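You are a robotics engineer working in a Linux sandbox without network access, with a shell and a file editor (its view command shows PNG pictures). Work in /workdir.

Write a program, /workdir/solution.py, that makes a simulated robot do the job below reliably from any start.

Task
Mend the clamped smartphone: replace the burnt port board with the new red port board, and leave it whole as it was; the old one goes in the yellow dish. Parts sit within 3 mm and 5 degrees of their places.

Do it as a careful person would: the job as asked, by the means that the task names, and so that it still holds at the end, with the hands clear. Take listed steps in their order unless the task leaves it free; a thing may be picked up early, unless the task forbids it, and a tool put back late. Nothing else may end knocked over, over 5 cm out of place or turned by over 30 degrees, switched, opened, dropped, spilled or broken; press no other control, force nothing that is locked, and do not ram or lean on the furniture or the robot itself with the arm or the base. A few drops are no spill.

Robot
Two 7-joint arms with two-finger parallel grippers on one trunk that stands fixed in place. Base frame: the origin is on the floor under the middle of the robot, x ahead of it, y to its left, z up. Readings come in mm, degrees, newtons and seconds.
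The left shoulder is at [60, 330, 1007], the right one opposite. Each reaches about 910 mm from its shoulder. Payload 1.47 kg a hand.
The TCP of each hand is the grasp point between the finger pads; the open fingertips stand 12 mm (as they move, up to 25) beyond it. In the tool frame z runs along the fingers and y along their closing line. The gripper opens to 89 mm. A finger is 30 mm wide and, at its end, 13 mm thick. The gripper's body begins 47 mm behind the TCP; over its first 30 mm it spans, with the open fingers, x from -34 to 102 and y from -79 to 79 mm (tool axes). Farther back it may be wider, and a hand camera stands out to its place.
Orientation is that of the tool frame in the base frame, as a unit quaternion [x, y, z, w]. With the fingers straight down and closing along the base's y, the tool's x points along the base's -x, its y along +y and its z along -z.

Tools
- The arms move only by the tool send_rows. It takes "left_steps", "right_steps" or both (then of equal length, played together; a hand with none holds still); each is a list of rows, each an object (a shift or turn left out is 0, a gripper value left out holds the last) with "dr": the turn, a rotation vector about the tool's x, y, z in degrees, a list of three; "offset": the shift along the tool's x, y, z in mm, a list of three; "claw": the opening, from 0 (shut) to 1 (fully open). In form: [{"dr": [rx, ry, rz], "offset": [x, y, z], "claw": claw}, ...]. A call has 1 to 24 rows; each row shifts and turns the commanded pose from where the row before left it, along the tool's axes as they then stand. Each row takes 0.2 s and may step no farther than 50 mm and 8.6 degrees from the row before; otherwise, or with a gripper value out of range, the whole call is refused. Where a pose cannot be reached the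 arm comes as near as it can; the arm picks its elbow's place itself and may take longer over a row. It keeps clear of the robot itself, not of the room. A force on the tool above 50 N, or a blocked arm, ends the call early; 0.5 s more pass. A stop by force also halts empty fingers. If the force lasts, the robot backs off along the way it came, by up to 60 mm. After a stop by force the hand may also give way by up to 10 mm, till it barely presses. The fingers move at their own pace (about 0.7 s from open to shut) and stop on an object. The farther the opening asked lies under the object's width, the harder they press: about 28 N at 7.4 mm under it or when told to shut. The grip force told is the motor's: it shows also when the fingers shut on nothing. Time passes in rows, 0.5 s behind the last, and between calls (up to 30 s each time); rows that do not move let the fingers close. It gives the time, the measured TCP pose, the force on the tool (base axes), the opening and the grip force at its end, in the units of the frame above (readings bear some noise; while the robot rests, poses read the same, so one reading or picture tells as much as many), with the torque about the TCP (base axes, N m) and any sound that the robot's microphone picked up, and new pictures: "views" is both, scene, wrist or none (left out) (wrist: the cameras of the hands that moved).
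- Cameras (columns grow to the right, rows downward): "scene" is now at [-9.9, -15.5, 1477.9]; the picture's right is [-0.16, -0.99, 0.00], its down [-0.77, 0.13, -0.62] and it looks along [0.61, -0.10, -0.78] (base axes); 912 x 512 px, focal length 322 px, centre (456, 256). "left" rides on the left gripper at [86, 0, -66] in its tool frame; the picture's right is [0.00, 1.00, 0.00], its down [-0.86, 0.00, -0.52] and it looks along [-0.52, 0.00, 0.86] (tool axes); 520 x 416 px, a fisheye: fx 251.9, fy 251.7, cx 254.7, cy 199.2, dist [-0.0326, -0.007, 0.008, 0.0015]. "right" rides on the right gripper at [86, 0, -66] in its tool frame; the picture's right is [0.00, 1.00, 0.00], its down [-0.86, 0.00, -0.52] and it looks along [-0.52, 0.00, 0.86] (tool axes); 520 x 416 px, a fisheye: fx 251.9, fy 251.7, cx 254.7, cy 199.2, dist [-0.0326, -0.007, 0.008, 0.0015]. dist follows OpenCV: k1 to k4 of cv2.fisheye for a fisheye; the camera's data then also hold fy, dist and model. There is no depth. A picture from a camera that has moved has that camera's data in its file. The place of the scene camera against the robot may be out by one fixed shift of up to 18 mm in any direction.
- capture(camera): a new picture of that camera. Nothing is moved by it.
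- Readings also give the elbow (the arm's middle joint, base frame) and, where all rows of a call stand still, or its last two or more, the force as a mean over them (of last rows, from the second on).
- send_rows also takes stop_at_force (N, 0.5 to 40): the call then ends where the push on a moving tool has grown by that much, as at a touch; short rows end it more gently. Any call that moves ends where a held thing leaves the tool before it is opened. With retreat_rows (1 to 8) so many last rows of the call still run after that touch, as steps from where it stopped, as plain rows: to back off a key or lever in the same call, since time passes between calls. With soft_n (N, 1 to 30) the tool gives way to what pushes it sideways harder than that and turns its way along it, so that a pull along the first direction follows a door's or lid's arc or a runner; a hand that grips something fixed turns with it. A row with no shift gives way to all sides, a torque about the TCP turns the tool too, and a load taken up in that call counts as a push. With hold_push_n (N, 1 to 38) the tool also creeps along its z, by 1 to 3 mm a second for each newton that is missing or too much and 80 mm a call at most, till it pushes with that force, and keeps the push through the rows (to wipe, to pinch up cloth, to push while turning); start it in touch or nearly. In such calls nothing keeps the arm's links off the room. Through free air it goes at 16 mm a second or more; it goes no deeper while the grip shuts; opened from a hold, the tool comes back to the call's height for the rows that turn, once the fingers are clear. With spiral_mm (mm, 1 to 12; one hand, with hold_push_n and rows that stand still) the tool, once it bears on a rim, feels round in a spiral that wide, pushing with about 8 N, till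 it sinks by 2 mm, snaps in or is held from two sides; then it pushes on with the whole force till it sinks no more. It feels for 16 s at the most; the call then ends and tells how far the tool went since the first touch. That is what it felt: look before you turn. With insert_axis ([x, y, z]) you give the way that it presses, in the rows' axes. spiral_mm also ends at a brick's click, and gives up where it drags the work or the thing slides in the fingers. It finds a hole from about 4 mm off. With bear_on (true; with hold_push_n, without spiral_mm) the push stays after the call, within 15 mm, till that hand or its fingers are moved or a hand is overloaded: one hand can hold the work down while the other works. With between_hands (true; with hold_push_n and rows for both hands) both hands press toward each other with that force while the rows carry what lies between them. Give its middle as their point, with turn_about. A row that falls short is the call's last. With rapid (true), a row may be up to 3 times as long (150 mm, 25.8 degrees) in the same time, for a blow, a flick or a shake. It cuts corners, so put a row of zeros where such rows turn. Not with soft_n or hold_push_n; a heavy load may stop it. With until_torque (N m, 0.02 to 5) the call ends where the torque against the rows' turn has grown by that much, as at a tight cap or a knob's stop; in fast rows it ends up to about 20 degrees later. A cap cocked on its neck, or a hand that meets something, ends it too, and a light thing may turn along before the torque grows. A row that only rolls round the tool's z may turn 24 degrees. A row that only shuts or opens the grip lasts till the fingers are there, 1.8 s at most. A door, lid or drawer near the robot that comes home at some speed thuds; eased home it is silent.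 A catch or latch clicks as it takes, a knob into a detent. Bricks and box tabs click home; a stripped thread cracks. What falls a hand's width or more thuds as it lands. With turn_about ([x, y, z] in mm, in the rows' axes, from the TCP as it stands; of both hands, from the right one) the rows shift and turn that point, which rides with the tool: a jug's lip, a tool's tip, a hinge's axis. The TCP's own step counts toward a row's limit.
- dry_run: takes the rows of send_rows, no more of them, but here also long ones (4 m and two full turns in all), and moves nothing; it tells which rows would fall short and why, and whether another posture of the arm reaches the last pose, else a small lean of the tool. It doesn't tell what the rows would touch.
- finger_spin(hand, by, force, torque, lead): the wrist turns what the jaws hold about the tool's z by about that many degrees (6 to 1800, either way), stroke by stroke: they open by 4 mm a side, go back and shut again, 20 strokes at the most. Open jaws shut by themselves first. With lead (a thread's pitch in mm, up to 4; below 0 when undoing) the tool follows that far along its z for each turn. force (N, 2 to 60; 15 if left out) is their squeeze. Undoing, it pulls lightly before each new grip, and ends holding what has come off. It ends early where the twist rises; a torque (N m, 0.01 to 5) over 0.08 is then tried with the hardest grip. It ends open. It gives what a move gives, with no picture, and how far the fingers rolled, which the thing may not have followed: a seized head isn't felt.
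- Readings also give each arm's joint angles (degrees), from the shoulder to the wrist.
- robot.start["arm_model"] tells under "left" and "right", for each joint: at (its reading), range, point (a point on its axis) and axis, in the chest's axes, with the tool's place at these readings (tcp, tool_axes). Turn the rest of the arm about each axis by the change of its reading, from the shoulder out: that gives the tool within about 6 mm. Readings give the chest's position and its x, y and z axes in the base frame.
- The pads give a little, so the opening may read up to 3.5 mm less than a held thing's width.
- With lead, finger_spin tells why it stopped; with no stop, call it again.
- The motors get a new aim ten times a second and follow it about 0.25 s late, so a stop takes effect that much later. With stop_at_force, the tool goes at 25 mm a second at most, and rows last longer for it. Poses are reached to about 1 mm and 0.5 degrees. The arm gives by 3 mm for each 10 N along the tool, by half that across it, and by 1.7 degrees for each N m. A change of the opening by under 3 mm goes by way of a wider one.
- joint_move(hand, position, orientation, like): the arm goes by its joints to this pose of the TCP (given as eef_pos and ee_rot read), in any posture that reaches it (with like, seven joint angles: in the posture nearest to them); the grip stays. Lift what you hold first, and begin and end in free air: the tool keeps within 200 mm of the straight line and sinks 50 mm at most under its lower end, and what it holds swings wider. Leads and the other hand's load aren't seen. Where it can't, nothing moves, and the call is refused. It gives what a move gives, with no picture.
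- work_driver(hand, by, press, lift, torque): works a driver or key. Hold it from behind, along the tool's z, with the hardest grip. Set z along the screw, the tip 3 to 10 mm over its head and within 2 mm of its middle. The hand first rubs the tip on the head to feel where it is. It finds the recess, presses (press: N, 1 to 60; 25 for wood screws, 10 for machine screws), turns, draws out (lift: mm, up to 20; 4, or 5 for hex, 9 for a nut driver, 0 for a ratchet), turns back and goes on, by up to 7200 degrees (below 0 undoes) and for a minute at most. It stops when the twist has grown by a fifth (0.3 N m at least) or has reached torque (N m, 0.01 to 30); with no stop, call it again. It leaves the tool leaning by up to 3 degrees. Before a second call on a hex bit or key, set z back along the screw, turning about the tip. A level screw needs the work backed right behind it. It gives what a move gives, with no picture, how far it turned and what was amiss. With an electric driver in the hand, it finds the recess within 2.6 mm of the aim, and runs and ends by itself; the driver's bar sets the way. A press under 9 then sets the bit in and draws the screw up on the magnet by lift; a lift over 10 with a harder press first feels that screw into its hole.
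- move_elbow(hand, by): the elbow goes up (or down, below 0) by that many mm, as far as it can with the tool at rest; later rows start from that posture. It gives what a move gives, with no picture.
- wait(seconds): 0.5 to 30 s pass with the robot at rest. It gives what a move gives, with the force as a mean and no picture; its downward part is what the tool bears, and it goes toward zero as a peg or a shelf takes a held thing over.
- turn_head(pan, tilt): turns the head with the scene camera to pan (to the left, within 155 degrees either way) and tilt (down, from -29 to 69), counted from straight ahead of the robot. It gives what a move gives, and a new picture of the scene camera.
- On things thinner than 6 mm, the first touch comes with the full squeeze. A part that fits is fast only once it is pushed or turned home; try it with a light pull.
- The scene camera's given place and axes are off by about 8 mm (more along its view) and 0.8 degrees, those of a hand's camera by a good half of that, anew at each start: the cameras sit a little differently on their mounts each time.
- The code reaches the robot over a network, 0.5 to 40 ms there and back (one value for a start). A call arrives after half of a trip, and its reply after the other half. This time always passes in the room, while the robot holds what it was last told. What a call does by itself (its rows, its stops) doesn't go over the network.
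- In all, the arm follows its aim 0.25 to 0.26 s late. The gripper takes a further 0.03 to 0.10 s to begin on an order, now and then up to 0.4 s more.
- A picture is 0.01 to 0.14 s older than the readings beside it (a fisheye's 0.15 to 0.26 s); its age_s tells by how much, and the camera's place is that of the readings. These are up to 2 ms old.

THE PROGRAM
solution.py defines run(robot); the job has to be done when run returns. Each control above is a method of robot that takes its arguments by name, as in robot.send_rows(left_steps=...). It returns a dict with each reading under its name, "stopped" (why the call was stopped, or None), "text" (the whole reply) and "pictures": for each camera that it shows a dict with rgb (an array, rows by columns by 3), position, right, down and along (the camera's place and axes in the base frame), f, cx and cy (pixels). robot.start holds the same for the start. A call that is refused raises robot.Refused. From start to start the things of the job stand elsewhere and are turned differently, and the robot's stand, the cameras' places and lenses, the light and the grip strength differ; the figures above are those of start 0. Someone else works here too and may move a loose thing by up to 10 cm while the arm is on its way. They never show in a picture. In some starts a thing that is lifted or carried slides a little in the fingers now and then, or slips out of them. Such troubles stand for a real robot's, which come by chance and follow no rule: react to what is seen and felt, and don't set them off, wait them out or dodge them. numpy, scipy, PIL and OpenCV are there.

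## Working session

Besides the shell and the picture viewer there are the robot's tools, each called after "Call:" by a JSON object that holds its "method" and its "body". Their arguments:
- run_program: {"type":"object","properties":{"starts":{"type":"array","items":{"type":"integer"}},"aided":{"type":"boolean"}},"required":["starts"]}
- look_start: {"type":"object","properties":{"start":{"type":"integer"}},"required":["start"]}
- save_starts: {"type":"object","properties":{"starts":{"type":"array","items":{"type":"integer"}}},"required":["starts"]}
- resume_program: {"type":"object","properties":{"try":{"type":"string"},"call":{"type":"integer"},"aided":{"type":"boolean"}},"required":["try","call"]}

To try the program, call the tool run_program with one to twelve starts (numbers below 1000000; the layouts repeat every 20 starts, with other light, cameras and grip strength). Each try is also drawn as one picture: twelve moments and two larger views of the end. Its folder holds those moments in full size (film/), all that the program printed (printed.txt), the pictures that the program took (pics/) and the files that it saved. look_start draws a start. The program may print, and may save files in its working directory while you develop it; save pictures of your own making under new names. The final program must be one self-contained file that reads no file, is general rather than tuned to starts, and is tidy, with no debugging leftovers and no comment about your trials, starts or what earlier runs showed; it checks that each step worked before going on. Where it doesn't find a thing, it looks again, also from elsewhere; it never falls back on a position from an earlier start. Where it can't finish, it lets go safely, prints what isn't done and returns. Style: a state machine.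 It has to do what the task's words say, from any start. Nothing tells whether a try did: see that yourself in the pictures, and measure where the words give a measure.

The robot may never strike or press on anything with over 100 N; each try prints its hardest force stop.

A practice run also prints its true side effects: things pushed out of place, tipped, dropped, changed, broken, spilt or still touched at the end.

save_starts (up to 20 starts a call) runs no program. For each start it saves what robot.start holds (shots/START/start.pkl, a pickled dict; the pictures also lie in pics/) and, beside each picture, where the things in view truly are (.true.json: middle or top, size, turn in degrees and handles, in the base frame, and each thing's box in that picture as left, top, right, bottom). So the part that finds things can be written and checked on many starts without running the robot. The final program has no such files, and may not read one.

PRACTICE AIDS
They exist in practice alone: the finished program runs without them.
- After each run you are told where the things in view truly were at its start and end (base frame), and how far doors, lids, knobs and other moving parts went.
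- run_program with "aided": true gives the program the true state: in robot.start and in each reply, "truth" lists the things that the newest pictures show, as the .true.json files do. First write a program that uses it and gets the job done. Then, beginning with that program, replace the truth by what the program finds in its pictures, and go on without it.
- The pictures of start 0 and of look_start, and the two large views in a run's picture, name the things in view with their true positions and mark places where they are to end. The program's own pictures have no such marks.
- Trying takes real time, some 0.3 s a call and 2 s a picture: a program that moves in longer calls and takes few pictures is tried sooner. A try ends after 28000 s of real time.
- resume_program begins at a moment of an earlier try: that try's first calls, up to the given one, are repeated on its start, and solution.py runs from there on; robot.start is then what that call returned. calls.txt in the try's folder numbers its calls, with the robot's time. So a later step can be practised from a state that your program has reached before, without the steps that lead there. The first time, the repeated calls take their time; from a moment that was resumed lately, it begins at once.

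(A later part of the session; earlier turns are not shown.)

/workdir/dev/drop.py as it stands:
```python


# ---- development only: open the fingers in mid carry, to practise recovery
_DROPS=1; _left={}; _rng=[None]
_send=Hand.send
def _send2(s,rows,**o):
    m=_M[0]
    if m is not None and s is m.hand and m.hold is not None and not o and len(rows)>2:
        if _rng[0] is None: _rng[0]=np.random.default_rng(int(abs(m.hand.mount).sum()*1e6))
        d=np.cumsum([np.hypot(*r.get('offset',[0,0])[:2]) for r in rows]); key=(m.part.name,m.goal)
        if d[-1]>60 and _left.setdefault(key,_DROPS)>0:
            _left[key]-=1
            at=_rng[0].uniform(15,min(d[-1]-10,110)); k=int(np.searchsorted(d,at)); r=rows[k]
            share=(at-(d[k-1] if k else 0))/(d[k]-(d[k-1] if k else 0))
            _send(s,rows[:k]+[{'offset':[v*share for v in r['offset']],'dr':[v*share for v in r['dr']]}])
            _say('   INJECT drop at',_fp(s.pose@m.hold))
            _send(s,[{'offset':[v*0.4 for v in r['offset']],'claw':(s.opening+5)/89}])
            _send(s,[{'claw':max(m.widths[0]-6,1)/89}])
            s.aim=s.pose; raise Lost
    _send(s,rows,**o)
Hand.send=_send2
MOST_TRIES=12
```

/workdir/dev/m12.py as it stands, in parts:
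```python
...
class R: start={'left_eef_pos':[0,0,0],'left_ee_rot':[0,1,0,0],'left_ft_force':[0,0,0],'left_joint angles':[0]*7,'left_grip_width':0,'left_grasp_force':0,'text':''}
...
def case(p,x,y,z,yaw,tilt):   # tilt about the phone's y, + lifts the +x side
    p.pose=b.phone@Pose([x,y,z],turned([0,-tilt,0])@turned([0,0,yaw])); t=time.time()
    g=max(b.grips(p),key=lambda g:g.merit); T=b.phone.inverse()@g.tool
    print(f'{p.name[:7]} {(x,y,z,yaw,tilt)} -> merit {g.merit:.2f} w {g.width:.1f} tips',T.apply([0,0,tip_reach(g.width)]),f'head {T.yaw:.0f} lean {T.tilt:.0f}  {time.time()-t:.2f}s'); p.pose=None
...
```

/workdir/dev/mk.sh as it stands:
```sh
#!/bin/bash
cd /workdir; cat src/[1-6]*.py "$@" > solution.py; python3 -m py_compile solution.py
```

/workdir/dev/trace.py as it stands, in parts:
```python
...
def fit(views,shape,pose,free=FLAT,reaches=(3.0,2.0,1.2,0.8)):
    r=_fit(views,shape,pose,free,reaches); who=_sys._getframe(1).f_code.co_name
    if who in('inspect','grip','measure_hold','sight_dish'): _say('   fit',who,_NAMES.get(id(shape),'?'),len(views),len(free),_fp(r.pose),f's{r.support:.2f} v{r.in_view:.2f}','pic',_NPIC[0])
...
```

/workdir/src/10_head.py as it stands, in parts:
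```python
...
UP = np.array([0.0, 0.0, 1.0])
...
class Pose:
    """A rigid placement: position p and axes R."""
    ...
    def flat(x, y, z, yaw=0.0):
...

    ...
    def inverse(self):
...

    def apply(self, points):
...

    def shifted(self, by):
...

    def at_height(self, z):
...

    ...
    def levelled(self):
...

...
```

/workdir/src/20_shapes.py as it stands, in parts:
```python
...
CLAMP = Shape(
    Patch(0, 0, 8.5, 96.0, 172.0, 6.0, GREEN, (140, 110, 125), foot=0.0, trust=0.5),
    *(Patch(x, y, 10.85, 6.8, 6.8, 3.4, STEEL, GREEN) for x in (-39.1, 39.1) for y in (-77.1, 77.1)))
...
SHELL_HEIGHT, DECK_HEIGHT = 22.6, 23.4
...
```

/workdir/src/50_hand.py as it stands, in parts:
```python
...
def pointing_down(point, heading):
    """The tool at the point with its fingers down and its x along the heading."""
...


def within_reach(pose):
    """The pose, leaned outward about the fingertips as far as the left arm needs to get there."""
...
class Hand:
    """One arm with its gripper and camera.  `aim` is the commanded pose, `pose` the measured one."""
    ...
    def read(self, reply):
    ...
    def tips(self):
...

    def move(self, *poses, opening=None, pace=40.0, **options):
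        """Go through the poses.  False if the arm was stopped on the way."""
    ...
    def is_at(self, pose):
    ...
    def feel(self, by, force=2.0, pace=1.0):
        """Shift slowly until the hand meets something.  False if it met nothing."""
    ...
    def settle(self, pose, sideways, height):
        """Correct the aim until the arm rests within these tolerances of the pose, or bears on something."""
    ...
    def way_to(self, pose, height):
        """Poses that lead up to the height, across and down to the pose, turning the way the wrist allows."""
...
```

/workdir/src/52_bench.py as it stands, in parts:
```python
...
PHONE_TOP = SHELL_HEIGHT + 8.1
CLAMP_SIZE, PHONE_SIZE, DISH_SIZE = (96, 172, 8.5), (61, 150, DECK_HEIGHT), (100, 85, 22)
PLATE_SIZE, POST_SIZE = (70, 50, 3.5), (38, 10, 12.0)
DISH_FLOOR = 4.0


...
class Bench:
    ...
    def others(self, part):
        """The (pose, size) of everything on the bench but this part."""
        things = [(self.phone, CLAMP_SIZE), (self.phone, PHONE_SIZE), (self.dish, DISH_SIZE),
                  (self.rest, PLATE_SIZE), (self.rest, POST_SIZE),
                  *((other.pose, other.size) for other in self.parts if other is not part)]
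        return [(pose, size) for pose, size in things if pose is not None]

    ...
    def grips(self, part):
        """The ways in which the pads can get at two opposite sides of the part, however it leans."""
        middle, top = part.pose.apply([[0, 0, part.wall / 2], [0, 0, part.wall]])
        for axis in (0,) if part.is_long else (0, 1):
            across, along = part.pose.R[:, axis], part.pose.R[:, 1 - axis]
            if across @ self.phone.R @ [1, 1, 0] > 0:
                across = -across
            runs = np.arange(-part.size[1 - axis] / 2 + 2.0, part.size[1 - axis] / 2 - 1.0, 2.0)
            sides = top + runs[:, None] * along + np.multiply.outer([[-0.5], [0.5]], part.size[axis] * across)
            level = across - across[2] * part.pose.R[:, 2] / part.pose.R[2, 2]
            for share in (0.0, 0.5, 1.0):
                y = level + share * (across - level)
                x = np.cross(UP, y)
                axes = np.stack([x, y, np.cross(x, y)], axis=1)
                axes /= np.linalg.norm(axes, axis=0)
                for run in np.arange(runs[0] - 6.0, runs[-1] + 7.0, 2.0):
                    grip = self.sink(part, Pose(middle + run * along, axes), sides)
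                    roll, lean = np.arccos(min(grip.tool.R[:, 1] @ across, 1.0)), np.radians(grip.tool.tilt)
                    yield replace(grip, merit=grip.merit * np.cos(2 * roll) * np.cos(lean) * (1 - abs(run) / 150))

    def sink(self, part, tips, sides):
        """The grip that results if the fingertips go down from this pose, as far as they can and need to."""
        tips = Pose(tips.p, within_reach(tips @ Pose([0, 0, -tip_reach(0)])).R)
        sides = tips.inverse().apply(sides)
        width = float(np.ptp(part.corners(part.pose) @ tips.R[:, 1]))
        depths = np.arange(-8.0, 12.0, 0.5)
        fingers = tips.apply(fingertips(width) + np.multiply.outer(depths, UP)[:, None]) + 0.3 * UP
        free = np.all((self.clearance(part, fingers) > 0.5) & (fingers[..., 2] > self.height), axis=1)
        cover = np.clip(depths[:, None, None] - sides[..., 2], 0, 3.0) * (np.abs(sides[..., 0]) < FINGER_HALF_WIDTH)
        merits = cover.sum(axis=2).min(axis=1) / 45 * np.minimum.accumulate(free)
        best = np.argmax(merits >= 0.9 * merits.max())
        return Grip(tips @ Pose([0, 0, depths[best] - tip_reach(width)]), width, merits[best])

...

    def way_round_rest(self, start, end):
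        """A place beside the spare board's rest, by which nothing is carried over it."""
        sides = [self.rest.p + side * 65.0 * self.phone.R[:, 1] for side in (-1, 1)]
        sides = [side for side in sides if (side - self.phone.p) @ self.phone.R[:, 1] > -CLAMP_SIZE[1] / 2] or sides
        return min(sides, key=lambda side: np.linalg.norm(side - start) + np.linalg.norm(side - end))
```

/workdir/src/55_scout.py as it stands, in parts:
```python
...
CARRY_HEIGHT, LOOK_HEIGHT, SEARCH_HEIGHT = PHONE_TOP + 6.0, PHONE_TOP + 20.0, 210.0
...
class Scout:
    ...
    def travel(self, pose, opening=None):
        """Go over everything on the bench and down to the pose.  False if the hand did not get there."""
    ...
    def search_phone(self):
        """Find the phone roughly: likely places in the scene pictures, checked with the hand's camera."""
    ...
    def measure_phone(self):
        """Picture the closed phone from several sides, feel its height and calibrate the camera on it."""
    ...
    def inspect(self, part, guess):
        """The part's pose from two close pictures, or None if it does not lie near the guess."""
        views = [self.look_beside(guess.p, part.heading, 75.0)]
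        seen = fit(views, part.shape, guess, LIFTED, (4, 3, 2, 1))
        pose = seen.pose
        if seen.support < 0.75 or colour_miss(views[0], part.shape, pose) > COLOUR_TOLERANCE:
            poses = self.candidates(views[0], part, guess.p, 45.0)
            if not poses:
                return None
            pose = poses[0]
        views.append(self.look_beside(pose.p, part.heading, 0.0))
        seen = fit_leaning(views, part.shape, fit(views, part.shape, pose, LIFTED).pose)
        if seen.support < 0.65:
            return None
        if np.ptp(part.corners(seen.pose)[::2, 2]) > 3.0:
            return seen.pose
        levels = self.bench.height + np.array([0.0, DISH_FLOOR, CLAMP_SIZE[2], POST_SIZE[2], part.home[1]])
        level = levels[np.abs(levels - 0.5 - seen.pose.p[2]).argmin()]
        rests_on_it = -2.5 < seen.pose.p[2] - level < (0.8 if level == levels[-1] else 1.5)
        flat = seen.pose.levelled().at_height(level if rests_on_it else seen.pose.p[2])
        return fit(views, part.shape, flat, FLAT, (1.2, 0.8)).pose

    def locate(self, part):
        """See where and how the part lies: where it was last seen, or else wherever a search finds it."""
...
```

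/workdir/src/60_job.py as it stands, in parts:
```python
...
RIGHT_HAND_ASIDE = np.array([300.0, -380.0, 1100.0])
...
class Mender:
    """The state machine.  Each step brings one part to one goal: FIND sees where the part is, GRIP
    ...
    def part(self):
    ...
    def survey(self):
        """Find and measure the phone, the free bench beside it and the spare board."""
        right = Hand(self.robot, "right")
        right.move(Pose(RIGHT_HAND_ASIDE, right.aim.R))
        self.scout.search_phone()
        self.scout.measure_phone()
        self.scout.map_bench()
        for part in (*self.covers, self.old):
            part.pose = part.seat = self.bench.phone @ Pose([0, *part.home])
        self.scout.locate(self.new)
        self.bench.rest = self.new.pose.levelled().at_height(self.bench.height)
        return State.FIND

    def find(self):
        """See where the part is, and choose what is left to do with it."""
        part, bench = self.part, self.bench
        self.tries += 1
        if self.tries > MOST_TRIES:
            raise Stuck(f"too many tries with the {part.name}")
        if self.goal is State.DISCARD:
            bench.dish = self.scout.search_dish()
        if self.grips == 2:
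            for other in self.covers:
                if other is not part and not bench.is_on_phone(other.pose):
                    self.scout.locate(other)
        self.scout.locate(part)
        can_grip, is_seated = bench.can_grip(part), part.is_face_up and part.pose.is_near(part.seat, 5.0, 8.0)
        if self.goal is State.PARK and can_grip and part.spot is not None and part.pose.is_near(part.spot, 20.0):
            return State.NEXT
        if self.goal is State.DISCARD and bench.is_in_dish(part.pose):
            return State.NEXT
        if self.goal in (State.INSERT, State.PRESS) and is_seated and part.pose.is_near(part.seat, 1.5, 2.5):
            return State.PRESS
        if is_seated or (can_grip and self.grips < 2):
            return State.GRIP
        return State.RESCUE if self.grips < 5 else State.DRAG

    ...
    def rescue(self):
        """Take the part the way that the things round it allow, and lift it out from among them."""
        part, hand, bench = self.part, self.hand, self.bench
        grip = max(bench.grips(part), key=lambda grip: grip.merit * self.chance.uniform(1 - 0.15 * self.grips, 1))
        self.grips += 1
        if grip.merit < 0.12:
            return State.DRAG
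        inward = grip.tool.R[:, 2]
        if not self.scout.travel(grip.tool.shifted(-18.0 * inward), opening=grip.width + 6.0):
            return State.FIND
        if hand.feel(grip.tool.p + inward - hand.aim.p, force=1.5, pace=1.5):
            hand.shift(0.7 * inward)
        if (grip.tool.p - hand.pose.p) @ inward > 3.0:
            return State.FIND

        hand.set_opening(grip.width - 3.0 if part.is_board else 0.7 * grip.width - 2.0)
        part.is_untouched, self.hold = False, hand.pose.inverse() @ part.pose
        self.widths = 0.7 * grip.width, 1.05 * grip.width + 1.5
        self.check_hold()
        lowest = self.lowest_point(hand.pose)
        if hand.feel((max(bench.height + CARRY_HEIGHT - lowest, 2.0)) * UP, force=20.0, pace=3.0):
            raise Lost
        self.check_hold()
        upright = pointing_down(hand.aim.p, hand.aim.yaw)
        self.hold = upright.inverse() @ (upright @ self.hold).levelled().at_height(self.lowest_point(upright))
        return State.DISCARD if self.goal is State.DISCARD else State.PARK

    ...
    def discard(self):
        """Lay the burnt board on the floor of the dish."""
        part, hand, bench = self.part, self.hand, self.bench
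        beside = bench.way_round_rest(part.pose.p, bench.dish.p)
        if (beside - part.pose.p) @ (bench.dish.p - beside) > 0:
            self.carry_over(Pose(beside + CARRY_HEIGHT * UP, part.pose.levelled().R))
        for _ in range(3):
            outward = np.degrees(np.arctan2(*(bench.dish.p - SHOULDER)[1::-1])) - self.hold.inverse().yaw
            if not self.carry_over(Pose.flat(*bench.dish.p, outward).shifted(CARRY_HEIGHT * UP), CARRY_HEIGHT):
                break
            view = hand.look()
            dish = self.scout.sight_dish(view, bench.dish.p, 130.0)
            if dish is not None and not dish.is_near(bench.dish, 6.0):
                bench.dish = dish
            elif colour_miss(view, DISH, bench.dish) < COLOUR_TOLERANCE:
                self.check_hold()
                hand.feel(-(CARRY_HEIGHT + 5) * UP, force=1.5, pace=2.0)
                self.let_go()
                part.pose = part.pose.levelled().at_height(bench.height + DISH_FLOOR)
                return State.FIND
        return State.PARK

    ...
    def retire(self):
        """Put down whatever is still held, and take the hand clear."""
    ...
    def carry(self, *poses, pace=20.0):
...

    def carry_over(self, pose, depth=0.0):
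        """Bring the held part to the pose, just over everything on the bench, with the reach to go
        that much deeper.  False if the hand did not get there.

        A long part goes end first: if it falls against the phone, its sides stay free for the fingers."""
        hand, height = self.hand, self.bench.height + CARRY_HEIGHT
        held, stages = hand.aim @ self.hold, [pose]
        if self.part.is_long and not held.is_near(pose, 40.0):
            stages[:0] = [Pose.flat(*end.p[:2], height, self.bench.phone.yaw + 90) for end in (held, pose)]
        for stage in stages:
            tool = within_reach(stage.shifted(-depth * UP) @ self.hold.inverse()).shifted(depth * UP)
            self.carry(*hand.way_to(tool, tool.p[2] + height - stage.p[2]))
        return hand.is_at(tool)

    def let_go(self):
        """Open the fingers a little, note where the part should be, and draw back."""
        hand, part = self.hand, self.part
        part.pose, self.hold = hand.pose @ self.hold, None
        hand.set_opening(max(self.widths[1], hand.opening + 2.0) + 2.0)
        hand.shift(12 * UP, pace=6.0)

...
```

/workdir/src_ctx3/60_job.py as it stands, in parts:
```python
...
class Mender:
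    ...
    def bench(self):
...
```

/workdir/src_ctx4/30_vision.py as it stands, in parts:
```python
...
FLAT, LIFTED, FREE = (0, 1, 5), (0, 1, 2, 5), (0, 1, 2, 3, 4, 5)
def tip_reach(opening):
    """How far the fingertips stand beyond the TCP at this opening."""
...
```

View /workdir/pics/m10.png

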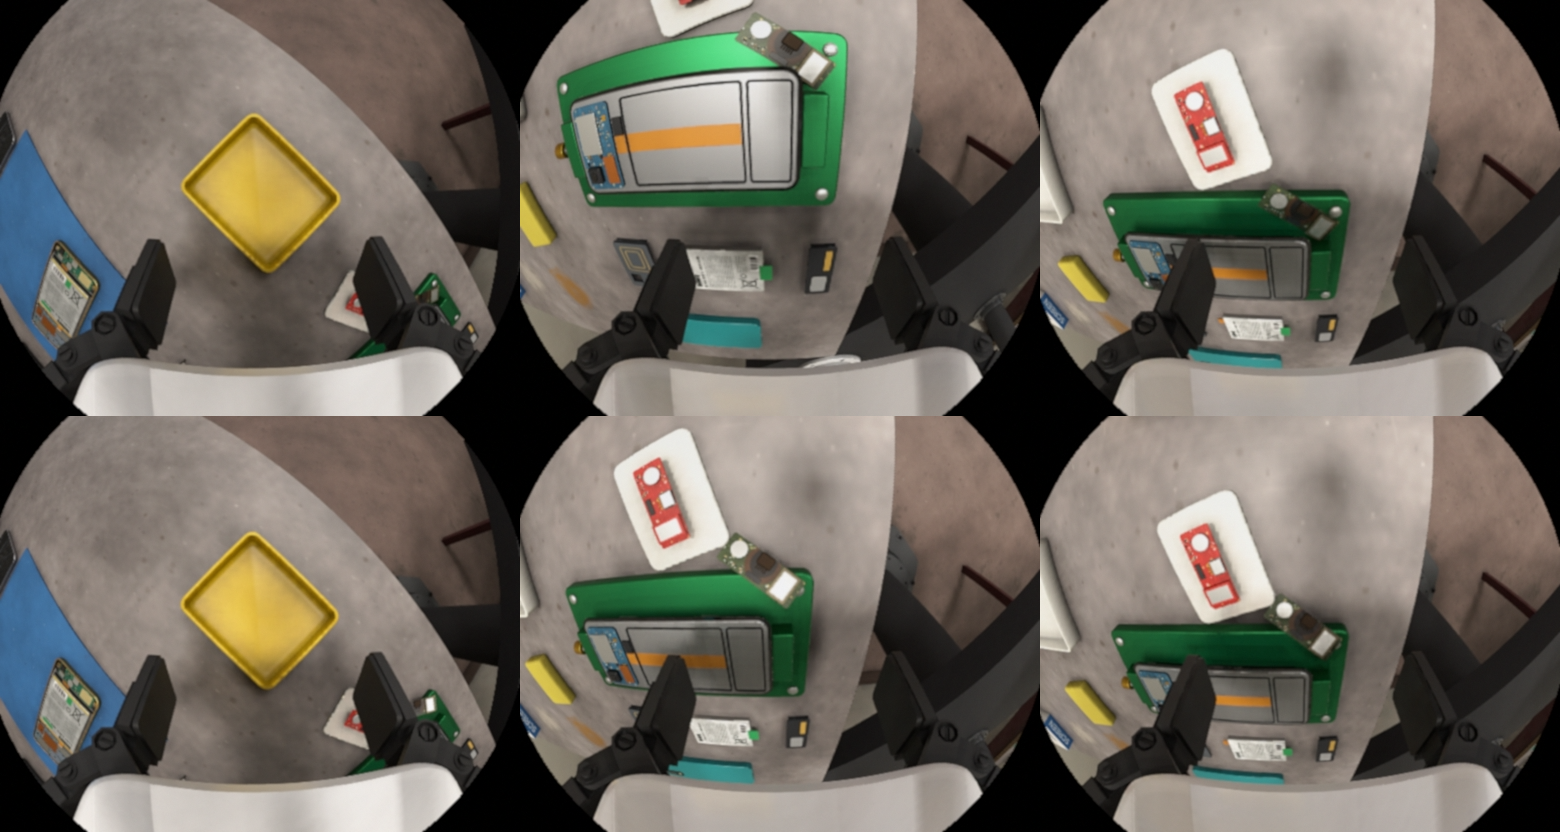

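```bash
cd /workdir; cat > dev/x_probe.py <<'E'


def run(robot):
    m=Mender(robot); right=Hand(robot,"right"); right.move(Pose(RIGHT_HAND_ASIDE,right.aim.R))
    m.scout.search_phone(); m.scout.measure_phone(); h=m.hand; ph=m.bench.phone
    def probe(x,y,head,tag):
        m.scout.travel(ph@pointing_down([x,y,13+tip_reach(30)],head),opening=30.)
        h.settle(ph@pointing_down([x,y,13+tip_reach(30)],head),0.2,0.5)
        a=ph.inverse().apply(h.tips); h.feel(-12*UP,force=1.5); t=ph.inverse().apply(h.tips); print(tag,'before',a,'after',t,'w',h.opening,flush=True)
    for d in (5,7,8.5,10,11.5,13,14.5): probe(-48-d-15,0,-90,f'thick {d}')
    for d in (10,12,13.5,15,16.5): probe(-48-d,0,0,f'halfwidth {d}')
    m.retire()
E
dev/mk.sh dev/trace.py dev/x_probe.py
```

```text
(no output)
```

Call:
{"method": "run_program", "body": {"starts": [5], "aided": true}}

```text
start 5: the program ran to its end; ended at 198 s after 193 calls; force stops 0; side effects: none; picture: runs/031_start5/film.png
truly, at the start (base frame, mm): red port board middle [580.0, -6.0, 794.0], turned -27.0 degrees; back shell middle [495.0, 43.0, 807.0], turned -45.0 degrees; yellow dish top [651.0, -134.0, 784.0], turned -45.0 degrees; felt cleaning pad middle [587.0, 220.0, 788.0]; board rest middle [580.0, -6.0, 786.0], turned -27.0 degrees; yellow dish middle [651.0, -134.0, 791.0], turned -45.0 degrees; white parts tray middle [693.0, 128.0, 790.0], turned -45.0 degrees
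truly, at the end (base frame, mm): red port board middle [580.0, -6.0, 794.0], turned -27.0 degrees; back shell middle [495.0, 43.0, 807.0], turned -45.0 degrees; yellow dish top [651.0, -134.0, 784.0], turned -45.0 degrees; board rest middle [580.0, -6.0, 786.0], turned -27.0 degrees; yellow dish middle [651.0, -134.0, 791.0], turned -45.0 degrees; white parts tray middle [693.0, 128.0, 790.0], turned -45.0 degrees; felt cleaning pad middle [587.0, 220.0, 788.0]; tweezer leg middle [756.0, 71.0, 784.0], turned to -0.0 degrees (shut 0.0, open 4.0); precision screwdriver middle [831.0, 47.0, 788.0], turned 39.0 degrees; charging board middle [845.0, -59.0, 788.0], turned -37.0 degrees; fitted battery middle [877.0, -16.0, 788.0], turned -37.0 degrees; red scrap tray middle [799.0, 262.0, 800.0], turned -45.0 degrees; open phone middle [884.0, -7.0, 787.0], turned -37.0 degrees
truly, parts that move: tweezer leg turns from 0 (shut) to 4 (open) degrees: -0 at the start, -0 to -0 on the way, -0 at the end
[8]    unfold [62.2, 19.3, -33.7, 91.8, 11.2, 72.1, -108.4]
[34]    feel measure_phone 2.0 True tips [  0.43 -14.87  31.46] part  w 0.0
calibrate [ 0.88  3.2  -0.96 -0.13  0.4   0.3 ] [494.93  42.94 780.3 ] -44.96 0.92
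[49]    feel probe 1.5 True tips [-68.14  -0.19   9.6 ] part  w 29.8
thick 5 before [-68.28  -0.05  12.1 ] after [-68.14  -0.19   9.6 ] w 29.8
[63]    feel probe 1.5 True tips [-69.34  -0.26   9.5 ] part  w 29.8
thick 7 before [-69.83  -0.61  12.7 ] after [-69.34  -0.26   9.5 ] w 29.8
[77]    feel probe 1.5 True tips [-71.39  -0.18   9.1 ] part  w 29.8
thick 8.5 before [-70.96   0.1   13.4 ] after [-71.39  -0.18   9.1 ] w 29.8
[83]    feel probe 1.5 True tips [-72.59   0.17   8.09] part  w 29.5
thick 10 before [-73.16   0.03  13.5 ] after [-72.59   0.17   8.09] w 29.5
[97]    feel probe 1.5 True tips [-74.67  -0.7    5.5 ] part  w 29.9
thick 11.5 before [-74.81   0.01  12.3 ] after [-74.67  -0.7    5.5 ] w 29.9
[112]    feel probe 1.5 True tips [-75.3   -1.05   4.4 ] part  w 29.9
thick 13 before [-75.73   0.37  12.9 ] after [-75.3   -1.05   4.4 ] w 29.9
[123]    feel probe 1.5 False tips [-76.79   0.3    1.1 ] part  w 29.9
thick 14.5 before [-77.31  -0.01  13.1 ] after [-76.79   0.3    1.1 ] w 29.9
[139]    feel probe 1.5 True tips [-58.1   -0.05   9.6 ] part  w 29.9
halfwidth 10 before [-57.82   0.38  13.2 ] after [-58.1   -0.05   9.6 ] w 29.9
[153]    feel probe 1.5 True tips [-60.15   0.18   9.5 ] part  w 29.9
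halfwidth 12 before [-59.81   0.72  12.7 ] after [-60.15   0.18   9.5 ] w 29.9
[167]    feel probe 1.5 True tips [-61.35   0.05   9.8 ] part  w 29.9
halfwidth 13.5 before [-61.13   0.69  13.4 ] after [-61.35   0.05   9.8 ] w 29.9
[182]    feel probe 1.5 False tips [-63.47  -0.09   1.2 ] part  w 29.9
halfwidth 15 before [-62.83   0.27  12.3 ] after [-63.47  -0.09   1.2 ] w 29.9
[193]    feel probe 1.5 False tips [-65.38  -0.16   0.6 ] part  w 29.9
halfwidth 16.5 before [-64.39   0.03  13.3 ] after [-65.38  -0.16   0.6 ] w 29.9
```

```bash
cd /workdir; python3 - <<'E'
def sub(path, old, new, count=1):
    s=open(path).read(); assert s.count(old)>=1, (path, old); open(path,'w').write(s.replace(old,new,count))
B='src/52_bench.py'
sub(B,'''            for share in (0.0, 0.5, 1.0):
                y = level + share * (across - level)
                x = np.cross(UP, y)
''','''            for rolled, pitched in ((0.0, 0.0), (0.5, 0.0), (1.0, 0.0), (1.0, 0.5), (1.0, 1.0)):
                y = level + rolled * (across - level)
                x = np.cross(UP + pitched * (part.pose.R[:, 2] - UP), y)
''')
sub(B,'''        cover = np.clip(''','''        free &= tips.apply(GRIPPER_BODY)[:, 2].min() + depths * tips.R[2, 2] > self.height + PHONE_TOP - 4.0
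        cover = np.clip(''')
sub(B,'''DISH_FLOOR = 4.0
''','''DISH_FLOOR, BOLT_SIZE = 4.0, (7, 7, 11.5)
GRIPPER_BODY = np.array(list(product((-34.0, 102.0), (-79.0, 79.0), (-70.0,))))
''')
sub(B,'''                  (self.rest, PLATE_SIZE), (self.rest, POST_SIZE),
''','''                  (self.rest, PLATE_SIZE), (self.rest, POST_SIZE),
                  *((self.phone @ Pose([bolt.x, bolt.y, 0]), BOLT_SIZE) for bolt in CLAMP.patches[1:]),
''')
s=open(B).read(); a=s.index('    def way_round_rest(')
s=s[:a]+'''    def route(self, part, start, end, spare):
        """Poses on the bench's level by which a part is carried so that it can be taken up again if it
        falls: end first and squarely over the edge of the phone, and not over the spare board."""
        (x0, y0, _), (x1, y1, _), (spare_x, spare_y, _) = self.phone.inverse().apply([start.p, end.p, spare.p])
        reach, span = (CLAMP_SIZE[0] + max(part.size[:2])) / 2 + 10.0, 55.0 - min(part.size[:2]) / 2
        ends, lanes = np.clip([x0, x1], -reach, reach), np.linspace(-span, span, 91)
        detour = np.abs(lanes - (y0 if abs(x0) < abs(x1) else y1))
        if max(x0, CLAMP_SIZE[0] / 2) < spare_x < x1:
            ends, detour = [x0, spare_x + 30.0], detour + 10 * np.maximum(50.0 - np.abs(lanes - spare_y), 0)
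        if np.ptp(ends) < 25.0:
            return []
        return [self.phone @ Pose.flat(x, lanes[detour.argmin()], 0, 90 * part.is_long) for x in ends]

    def note_rest(self, spare):
        """The spare board's rest stands under it, if it lies at the rest's height."""
        if abs(spare.p[2] - self.height - POST_SIZE[2]) < 2.0 and spare.tilt < 6.0:
            self.rest = spare.levelled().at_height(self.height)
'''
open(B,'w').write(s)

J='src/60_job.py'
sub(J,"        self.bench.rest = self.new.pose.levelled().at_height(self.bench.height)\n","        self.bench.note_rest(self.new.pose)\n")
sub(J,'''        self.scout.locate(part)
''','''        self.scout.locate(part)
        if part is self.new and part.is_untouched:
            bench.note_rest(part.pose)
''')
sub(J,'''        beside = bench.way_round_rest(part.pose.p, bench.dish.p)
        if (beside - part.pose.p) @ (bench.dish.p - beside) > 0:
            self.carry_over(Pose(beside + CARRY_HEIGHT * UP, part.pose.levelled().R))
''','')
s=open(J).read(); a=s.index('    def carry_over('); b=s.index('    def let_go(')
s=s[:a]+'''    def carry_over(self, pose, depth=0.0):
        """Bring the held part to the pose, just over everything on the bench, with the reach to go
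        that much deeper.  False if the hand did not get there."""
        hand, height = self.hand, self.bench.height + CARRY_HEIGHT
        route = self.bench.route(self.part, hand.aim @ self.hold, pose, self.new.pose)
        for stage in [*(stage.at_height(height) for stage in route), pose]:
            tool = within_reach(stage.shifted(-depth * UP) @ self.hold.inverse()).shifted(depth * UP)
            self.carry(*hand.way_to(tool, tool.p[2] + height - stage.p[2]))
        return hand.is_at(tool)

'''+s[b:]
open(J,'w').write(s)

S='src/55_scout.py'
sub(S,'''        flat = seen.pose.levelled().at_height(level if rests_on_it else seen.pose.p[2])
        return fit(views, part.shape, flat, FLAT, (1.2, 0.8)).pose
''','''        flat = fit(views, part.shape, seen.pose.levelled().at_height(level if rests_on_it else seen.pose.p[2]),
                   FLAT, (1.2, 0.8))
        return flat.pose if flat.support > seen.support - 0.25 else seen.pose
''')
s=open('dev/m12.py').read()
s+='''b.rest=b.phone@Pose.flat(90,-9,0,17)
case(o,37.4,-56.4,10.3,55.5,-2);case(o,49.8,-57.6,8.5,56,-26);case(o,53,-59,7.6,59,-25);case(o,54.5,-60,6.7,61.6,-23);case(o,61.4,-65,0,78.7,0)
for p,a,e in ((sh,(0,0),(-212,30)),(sp,(-110,-72),(0,-48.3)),(o,(0,-49),(235,-15)),(m.new,(90,-9),(0,-49)),(o,(60,-46),(235,-15)),(o,(150,-46),(235,-15))):
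    print(p.name,[(b.phone.inverse()@q).p[:2] for q in b.route(p,b.phone@Pose([*a,0]),b.phone@Pose([*e,0]),b.rest)])
'''
open('dev/m12.py','w').write(s)
E
python3 dev/m12.py; grep -h 'fit inspect' runs/030_*/printed.txt runs/027*/printed.txt | awk '{ if ($5==2 && $6==6) {s=$0; match($0,/ s[01]\.[0-9]+/); a=substr($0,RSTART+2,4)} else if ($5==2 && $6==3) {match($0,/ s[01]\.[0-9]+/); b=substr($0,RSTART+2,4); if (a-b>0.15) print s "\n" $0} }' | cut -c1-110 | head -30
```

```text
back sh (-39.6, 1.2, 15, -2, 30) -> merit 0.00 w 55.8 tips [-43.5 -65.8  25.1] head -92 lean 0  1.22s
back sh (-52, -1, 14.7, 4, 29.4) -> merit 0.09 w 60.0 tips [-52.  -56.   22.5] head -85 lean 29  1.26s
back sh (-73.6, 8, 6.4, 12, 8.6) -> merit 0.77 w 60.4 tips [-80.   36.4   7.8] head -78 lean 4  1.28s
back sh (-79.6, 11, 0, 0, 0) -> merit 0.00 w 60.0 tips [-79.6 -56.   11.8] head -90 lean 0  1.08s
back sh (-46, 0, 19, 90, 19) -> merit 0.97 w 60.0 tips [-48.2   0.   20.3] head -0 lean 0  1.10s
back sh (-46, 0, 19, 60, 19) -> merit 0.96 w 60.0 tips [-46.3  -0.3  21.4] head -29 lean 9  1.17s
back sh (-100, 0, 4, 90, 4) -> merit 0.95 w 60.0 tips [-101.3    0.     8.2] head -0 lean 0  1.05s
aerial  (-48.8, 75, 6.7, 41, 13.4) -> merit 0.92 w 53.0 tips [-48.4  73.9   9.2] head -49 lean 11  1.02s
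aerial  (-69, 88, 5.7, 15, 19) -> merit 0.97 w 35.0 tips [-72.1  87.1   4.6] head 14 lean 5  1.09s
aerial  (-52, 41, 12, 0, 30) -> merit 0.93 w 35.0 tips [-53.3  41.   12.2] head 0 lean 15  1.19s
battery (-54, 0, 7.5, 1, 19.4) -> merit 0.90 w 72.0 tips [-49.7   0.1   9.3] head 1 lean 10  1.43s
battery (-73, -11, 0, 1, 0) -> merit 0.91 w 72.0 tips [-74.  -11.    1.7] head 1 lean 0  1.17s
speaker (-36.5, -40, 13.9, 3, 31.5) -> merit 0.79 w 21.0 tips [-46.  -40.5   9.4] head 4 lean 31  0.76s
speaker (-45, -59, 6.6, -39, 14) -> merit 0.43 w 21.0 tips [-59.6 -47.4   5.7] head -39 lean 10  0.99s
speaker (-60, -68, 3.1, -66, 19) -> merit 0.45 w 53.1 tips [-64.6 -69.8   0.3] head 25 lean 0  0.88s
speaker (-40, -30, 8.5, 90, 0) -> merit 0.51 w 53.0 tips [-47.5 -30.    9.6] head -0 lean 0  0.81s
speaker (-59, -30, 0, 90, 0) -> merit 0.58 w 53.0 tips [-64.5 -30.    1.1] head -0 lean 0  0.84s
burnt p (48.6, -19, 11.4, 0, -31) -> merit 0.83 w 17.0 tips [ 48.6 -19.    7.5] head -0 lean 15  0.80s
burnt p (62.7, -19.7, 5.7, 3, -15) -> merit 0.61 w 17.0 tips [ 65.7 -19.5   3.4] head 3 lean 0  0.67s
burnt p (57, -20, 0, 90, 0) -> merit 0.00 w 46.0 tips [ 69.5 -20.    8.5] head -0 lean 0  0.64s
burnt p (39, -20, 8.5, 90, 0) -> merit 0.15 w 46.0 tips [ 47.5 -20.    8.5] head -0 lean 0  0.90s
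burnt p (52, -20, 4.2, 90, -30) -> merit 0.00 w 46.0 tips [ 55.1 -20.    5.8] head -0 lean 15  1.01s
burnt p (75, -60, 0, 6, 0) -> merit 0.00 w 46.0 tips [ 76.3 -72.4   8.5] head -84 lean 0  0.68s
burnt p (34, -20, 15.5, 90, -60) -> merit 0.01 w 46.0 tips [ 27.2 -20.   23.1] head -0 lean 30  1.02s
burnt p (37.4, -56.4, 10.3, 55.5, -2) -> merit 0.00 w 46.0 tips [ 47.7 -63.5  18.4] head -35 lean 0  0.72s
burnt p (49.8, -57.6, 8.5, 56, -26) -> merit 0.00 w 17.0 tips [ 58.7 -46.    9. ] head -127 lean 21  0.60s
burnt p (53, -59, 7.6, 59, -25) -> merit 0.00 w 17.0 tips [ 59.4 -50.3   8.9] head -124 lean 21  0.67s
burnt p (54.5, -60, 6.7, 61.6, -23) -> merit 0.01 w 17.0 tips [ 59.5 -52.6   8.3] head -120 lean 20  0.77s
burnt p (61.4, -65, 0, 78.7, 0) -> merit 0.00 w 46.0 tips [ 73.7 -67.4   8.5] head -11 lean 0  0.74s
back shell [array([0., 0.]), array([-121.,    0.])]
speaker [array([-84.5, -44.5]), array([  0. , -44.5])]
burnt port board [array([ 0. , 41.3]), array([120. ,  41.3])]
red port board [array([ 81. , -46.5]), array([  0. , -46.5])]
burnt port board [array([60. , 41.3]), array([120. ,  41.3])]
burnt port board []
[323]    fit inspect OLD_BOARD 2 6 (-0.1,-49.2,24.1;-0.3 t0.7) s0.90 v1.00 pic 49
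[323]    fit inspect OLD_BOARD 2 3 (-0.1,-49.2,23.4;-0.3) s0.74 v1.00 pic 49
[348]    fit inspect OLD_BOARD 2 6 (37.4,-56.4,10.3;55.5 t4.7) s0.90 v1.00 pic 53
[348]    fit inspect OLD_BOARD 2 3 (37.8,-56.3,12.0;55.2) s0.50 v1.00 pic 53
[795]    fit inspect BATTERY 2 6 (-108.9,-13.6,-0.7;-0.2 t0.7) s0.99 v1.00 pic 109
[795]    fit inspect BATTERY 2 3 (-108.8,-13.7,0.0;-0.2) s0.84 v1.00 pic 109
[121]    fit inspect SPEAKER 2 6 (-0.5,-48.2,22.6;-0.1 t1.0) s0.96 v1.00 pic 26
[121]    fit inspect SPEAKER 2 3 (-0.4,-48.3,23.4;-0.1) s0.76 v1.00 pic 26
[187]    fit inspect SPEAKER 2 6 (-110.5,-72.2,-0.8;0.6 t2.4) s0.96 v1.00 pic 35
[187]    fit inspect SPEAKER 2 3 (-110.5,-72.5,0.0;0.6) s0.80 v1.00 pic 35
[468]    fit inspect OLD_BOARD 2 6 (-115.3,48.5,3.5;0.3 t6.1) s0.94 v1.00 pic 77
[468]    fit inspect OLD_BOARD 2 3 (-115.6,48.4,4.0;0.3) s0.59 v1.00 pic 77
[483]    fit inspect OLD_BOARD 2 6 (-115.7,48.6,3.2;0.4 t6.4) s0.97 v1.00 pic 81
[483]    fit inspect OLD_BOARD 2 3 (-115.9,48.4,4.0;0.3) s0.60 v1.00 pic 81
[498]    fit inspect OLD_BOARD 2 6 (-115.5,48.5,3.1;0.3 t5.8) s0.94 v1.00 pic 85
[498]    fit inspect OLD_BOARD 2 3 (-115.8,48.4,4.0;0.3) s0.61 v1.00 pic 85
[125]    fit inspect BATTERY 2 6 (-80.9,-17.0,4.5;0.2 t11.7) s0.97 v1.00 pic 24
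[125]    fit inspect BATTERY 2 3 (-81.0,-17.0,4.0;1.8) s0.48 v1.00 pic 24
[135]    fit inspect BATTERY 2 6 (-81.1,-16.9,4.5;0.2 t11.7) s0.99 v1.00 pic 27
[135]    fit inspect BATTERY 2 3 (-80.9,-16.9,4.0;1.3) s0.48 v1.00 pic 27
[146]    fit inspect BATTERY 2 6 (-81.0,-17.1,4.8;0.2 t11.9) s0.97 v1.00 pic 30
[146]    fit inspect BATTERY 2 3 (-80.9,-17.3,4.0;1.6) s0.49 v1.00 pic 30
[156]    fit inspect BATTERY 2 6 (-81.2,-16.9,4.3;0.4 t11.7) s1.00 v1.00 pic 33
[156]    fit inspect BATTERY 2 3 (-81.0,-16.9,4.0;1.6) s0.49 v1.00 pic 33
[167]    fit inspect BATTERY 2 6 (-81.1,-16.9,4.4;0.2 t11.4) s0.99 v1.00 pic 36
[167]    fit inspect BATTERY 2 3 (-80.9,-17.0,4.0;1.4) s0.50 v1.00 pic 36
[178]    fit inspect BATTERY 2 6 (-81.0,-17.1,4.6;0.2 t11.5) s0.99 v1.00 pic 39
[178]    fit inspect BATTERY 2 3 (-80.9,-17.1,4.0;1.5) s0.51 v1.00 pic 39
[188]    fit inspect BATTERY 2 6 (-81.2,-17.0,4.5;0.3 t11.5) s0.97 v1.00 pic 42
[188]    fit inspect BATTERY 2 3 (-81.0,-17.1,4.0;1.5) s0.51 v1.00 pic 42
```

```bash
cd /workdir; python3 - <<'E'
def sub(path, old, new, count=1):
    s=open(path).read(); assert s.count(old)>=1, (path, old); open(path,'w').write(s.replace(old,new,count))
B='src/52_bench.py'
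sub(B,"CLAMP_SIZE, PHONE_SIZE, DISH_SIZE = (96, 172, 8.5), (61, 150, DECK_HEIGHT), (100, 85, 22)\nPLATE_SIZE, POST_SIZE = (70, 50, 3.5), (38, 10, 12.0)\nDISH_FLOOR, BOLT_SIZE = 4.0, (7, 7, 11.5)\n",
"PHONE_SIZE, CLAMP_SIZE = (61, 127, DECK_HEIGHT), (96, 172, 8.5)\nJAWS_SIZE, BOLT_SIZE = (44, 152, DECK_HEIGHT), (7, 7, 11.5)\nPLATE_SIZE, POST_SIZE = (70, 50, 3.5), (38, 10, 12.0)\nDISH_SIZE, DISH_FLOOR = (100, 85, 22), 4.0\n")
sub(B,'''        things = [(self.phone, CLAMP_SIZE), (self.phone, PHONE_SIZE), (self.dish, DISH_SIZE),
                  (self.rest, PLATE_SIZE), (self.rest, POST_SIZE),
''','''        things = [(self.phone, CLAMP_SIZE), (self.phone, PHONE_SIZE), (self.phone, JAWS_SIZE),
                  (self.dish, DISH_SIZE), (self.rest, PLATE_SIZE), (self.rest, POST_SIZE),
''')
sub(B,"width, merits[best])","width, np.tanh(3 * merits[best]))")
sub('src/60_job.py',"grip.merit < 0.12","grip.merit < 0.3")
sub('src/55_scout.py',"seen.support - 0.25","seen.support - 0.3")
E
python3 dev/m12.py | head -28 | cut -c1-110; dev/mk.sh dev/trace.py dev/drop.py
```

```text
back sh (-39.6, 1.2, 15, -2, 30) -> merit 0.00 w 55.8 tips [-43.5 -65.8  25.1] head -92 lean 0  1.25s
back sh (-52, -1, 14.7, 4, 29.4) -> merit 0.24 w 60.0 tips [-52.  -56.   22.5] head -85 lean 29  1.44s
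back sh (-73.6, 8, 6.4, 12, 8.6) -> merit 0.82 w 60.0 tips [-79.1  30.5  10.9] head -78 lean 8  1.30s
back sh (-79.6, 11, 0, 0, 0) -> merit 0.00 w 60.0 tips [-79.6 -56.   11.8] head -90 lean 0  1.21s
back sh (-46, 0, 19, 90, 19) -> merit 0.99 w 60.0 tips [-48.2   0.   20.3] head -0 lean 0  1.07s
back sh (-46, 0, 19, 60, 19) -> merit 0.97 w 60.0 tips [-46.3  -0.3  21.4] head -29 lean 9  1.27s
back sh (-100, 0, 4, 90, 4) -> merit 0.99 w 60.0 tips [-101.3    0.     8.2] head -0 lean 0  1.32s
aerial  (-48.8, 75, 6.7, 41, 13.4) -> merit 0.97 w 53.0 tips [-49.6  75.5   8.4] head -48 lean 10  0.90s
aerial  (-69, 88, 5.7, 15, 19) -> merit 0.98 w 35.0 tips [-70.3  87.7   6.2] head 14 lean 5  0.88s
aerial  (-52, 41, 12, 0, 30) -> merit 0.98 w 35.0 tips [-53.8  41.   12.7] head 0 lean 0  0.94s
battery (-54, 0, 7.5, 1, 19.4) -> merit 0.97 w 72.0 tips [-55.4  -0.    7.8] head 1 lean 10  1.43s
battery (-73, -11, 0, 1, 0) -> merit 0.99 w 72.0 tips [-74.  -11.    1.7] head 1 lean 0  1.38s
speaker (-36.5, -40, 13.9, 3, 31.5) -> merit 0.88 w 21.1 tips [-48.3 -40.7   9.2] head 4 lean 0  1.25s
speaker (-45, -59, 6.6, -39, 14) -> merit 0.78 w 21.0 tips [-59.6 -47.4   5.7] head -39 lean 10  0.97s
speaker (-60, -68, 3.1, -66, 19) -> merit 0.84 w 53.1 tips [-62.9 -69.    0.4] head 25 lean 0  0.93s
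speaker (-40, -30, 8.5, 90, 0) -> merit 0.88 w 53.0 tips [-47.5 -30.    9.6] head -0 lean 0  0.87s
speaker (-59, -30, 0, 90, 0) -> merit 0.91 w 53.0 tips [-64.5 -30.    1.1] head -0 lean 0  0.83s
burnt p (48.6, -19, 11.4, 0, -31) -> merit 0.96 w 17.0 tips [ 48.  -19.    9.3] head 0 lean 0  1.19s
burnt p (62.7, -19.7, 5.7, 3, -15) -> merit 0.93 w 17.0 tips [ 65.7 -19.5   3.4] head 3 lean 0  0.98s
burnt p (57, -20, 0, 90, 0) -> merit 0.00 w 46.0 tips [ 69.5 -20.    8.5] head -0 lean 0  0.78s
burnt p (39, -20, 8.5, 90, 0) -> merit 0.41 w 46.0 tips [ 47.5 -20.    8.5] head -0 lean 0  0.87s
burnt p (52, -20, 4.2, 90, -30) -> merit 0.00 w 46.0 tips [ 55.1 -20.    5.8] head -0 lean 15  0.80s
burnt p (75, -60, 0, 6, 0) -> merit 0.00 w 46.0 tips [ 76.3 -72.4   8.5] head -84 lean 0  0.85s
burnt p (34, -20, 15.5, 90, -60) -> merit 0.02 w 46.0 tips [ 27.2 -20.   23.1] head -0 lean 30  0.99s
burnt p (37.4, -56.4, 10.3, 55.5, -2) -> merit 0.00 w 46.0 tips [ 47.7 -63.5  18.4] head -35 lean 0  0.76s
burnt p (49.8, -57.6, 8.5, 56, -26) -> merit 0.01 w 17.0 tips [ 58.7 -46.    9. ] head -127 lean 21  0.83s
burnt p (53, -59, 7.6, 59, -25) -> merit 0.01 w 17.0 tips [ 59.4 -50.3   8.9] head -124 lean 21  0.73s
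burnt p (54.5, -60, 6.7, 61.6, -23) -> merit 0.02 w 17.0 tips [ 59.5 -52.6   8.3] head -120 lean 20  0.69s
```

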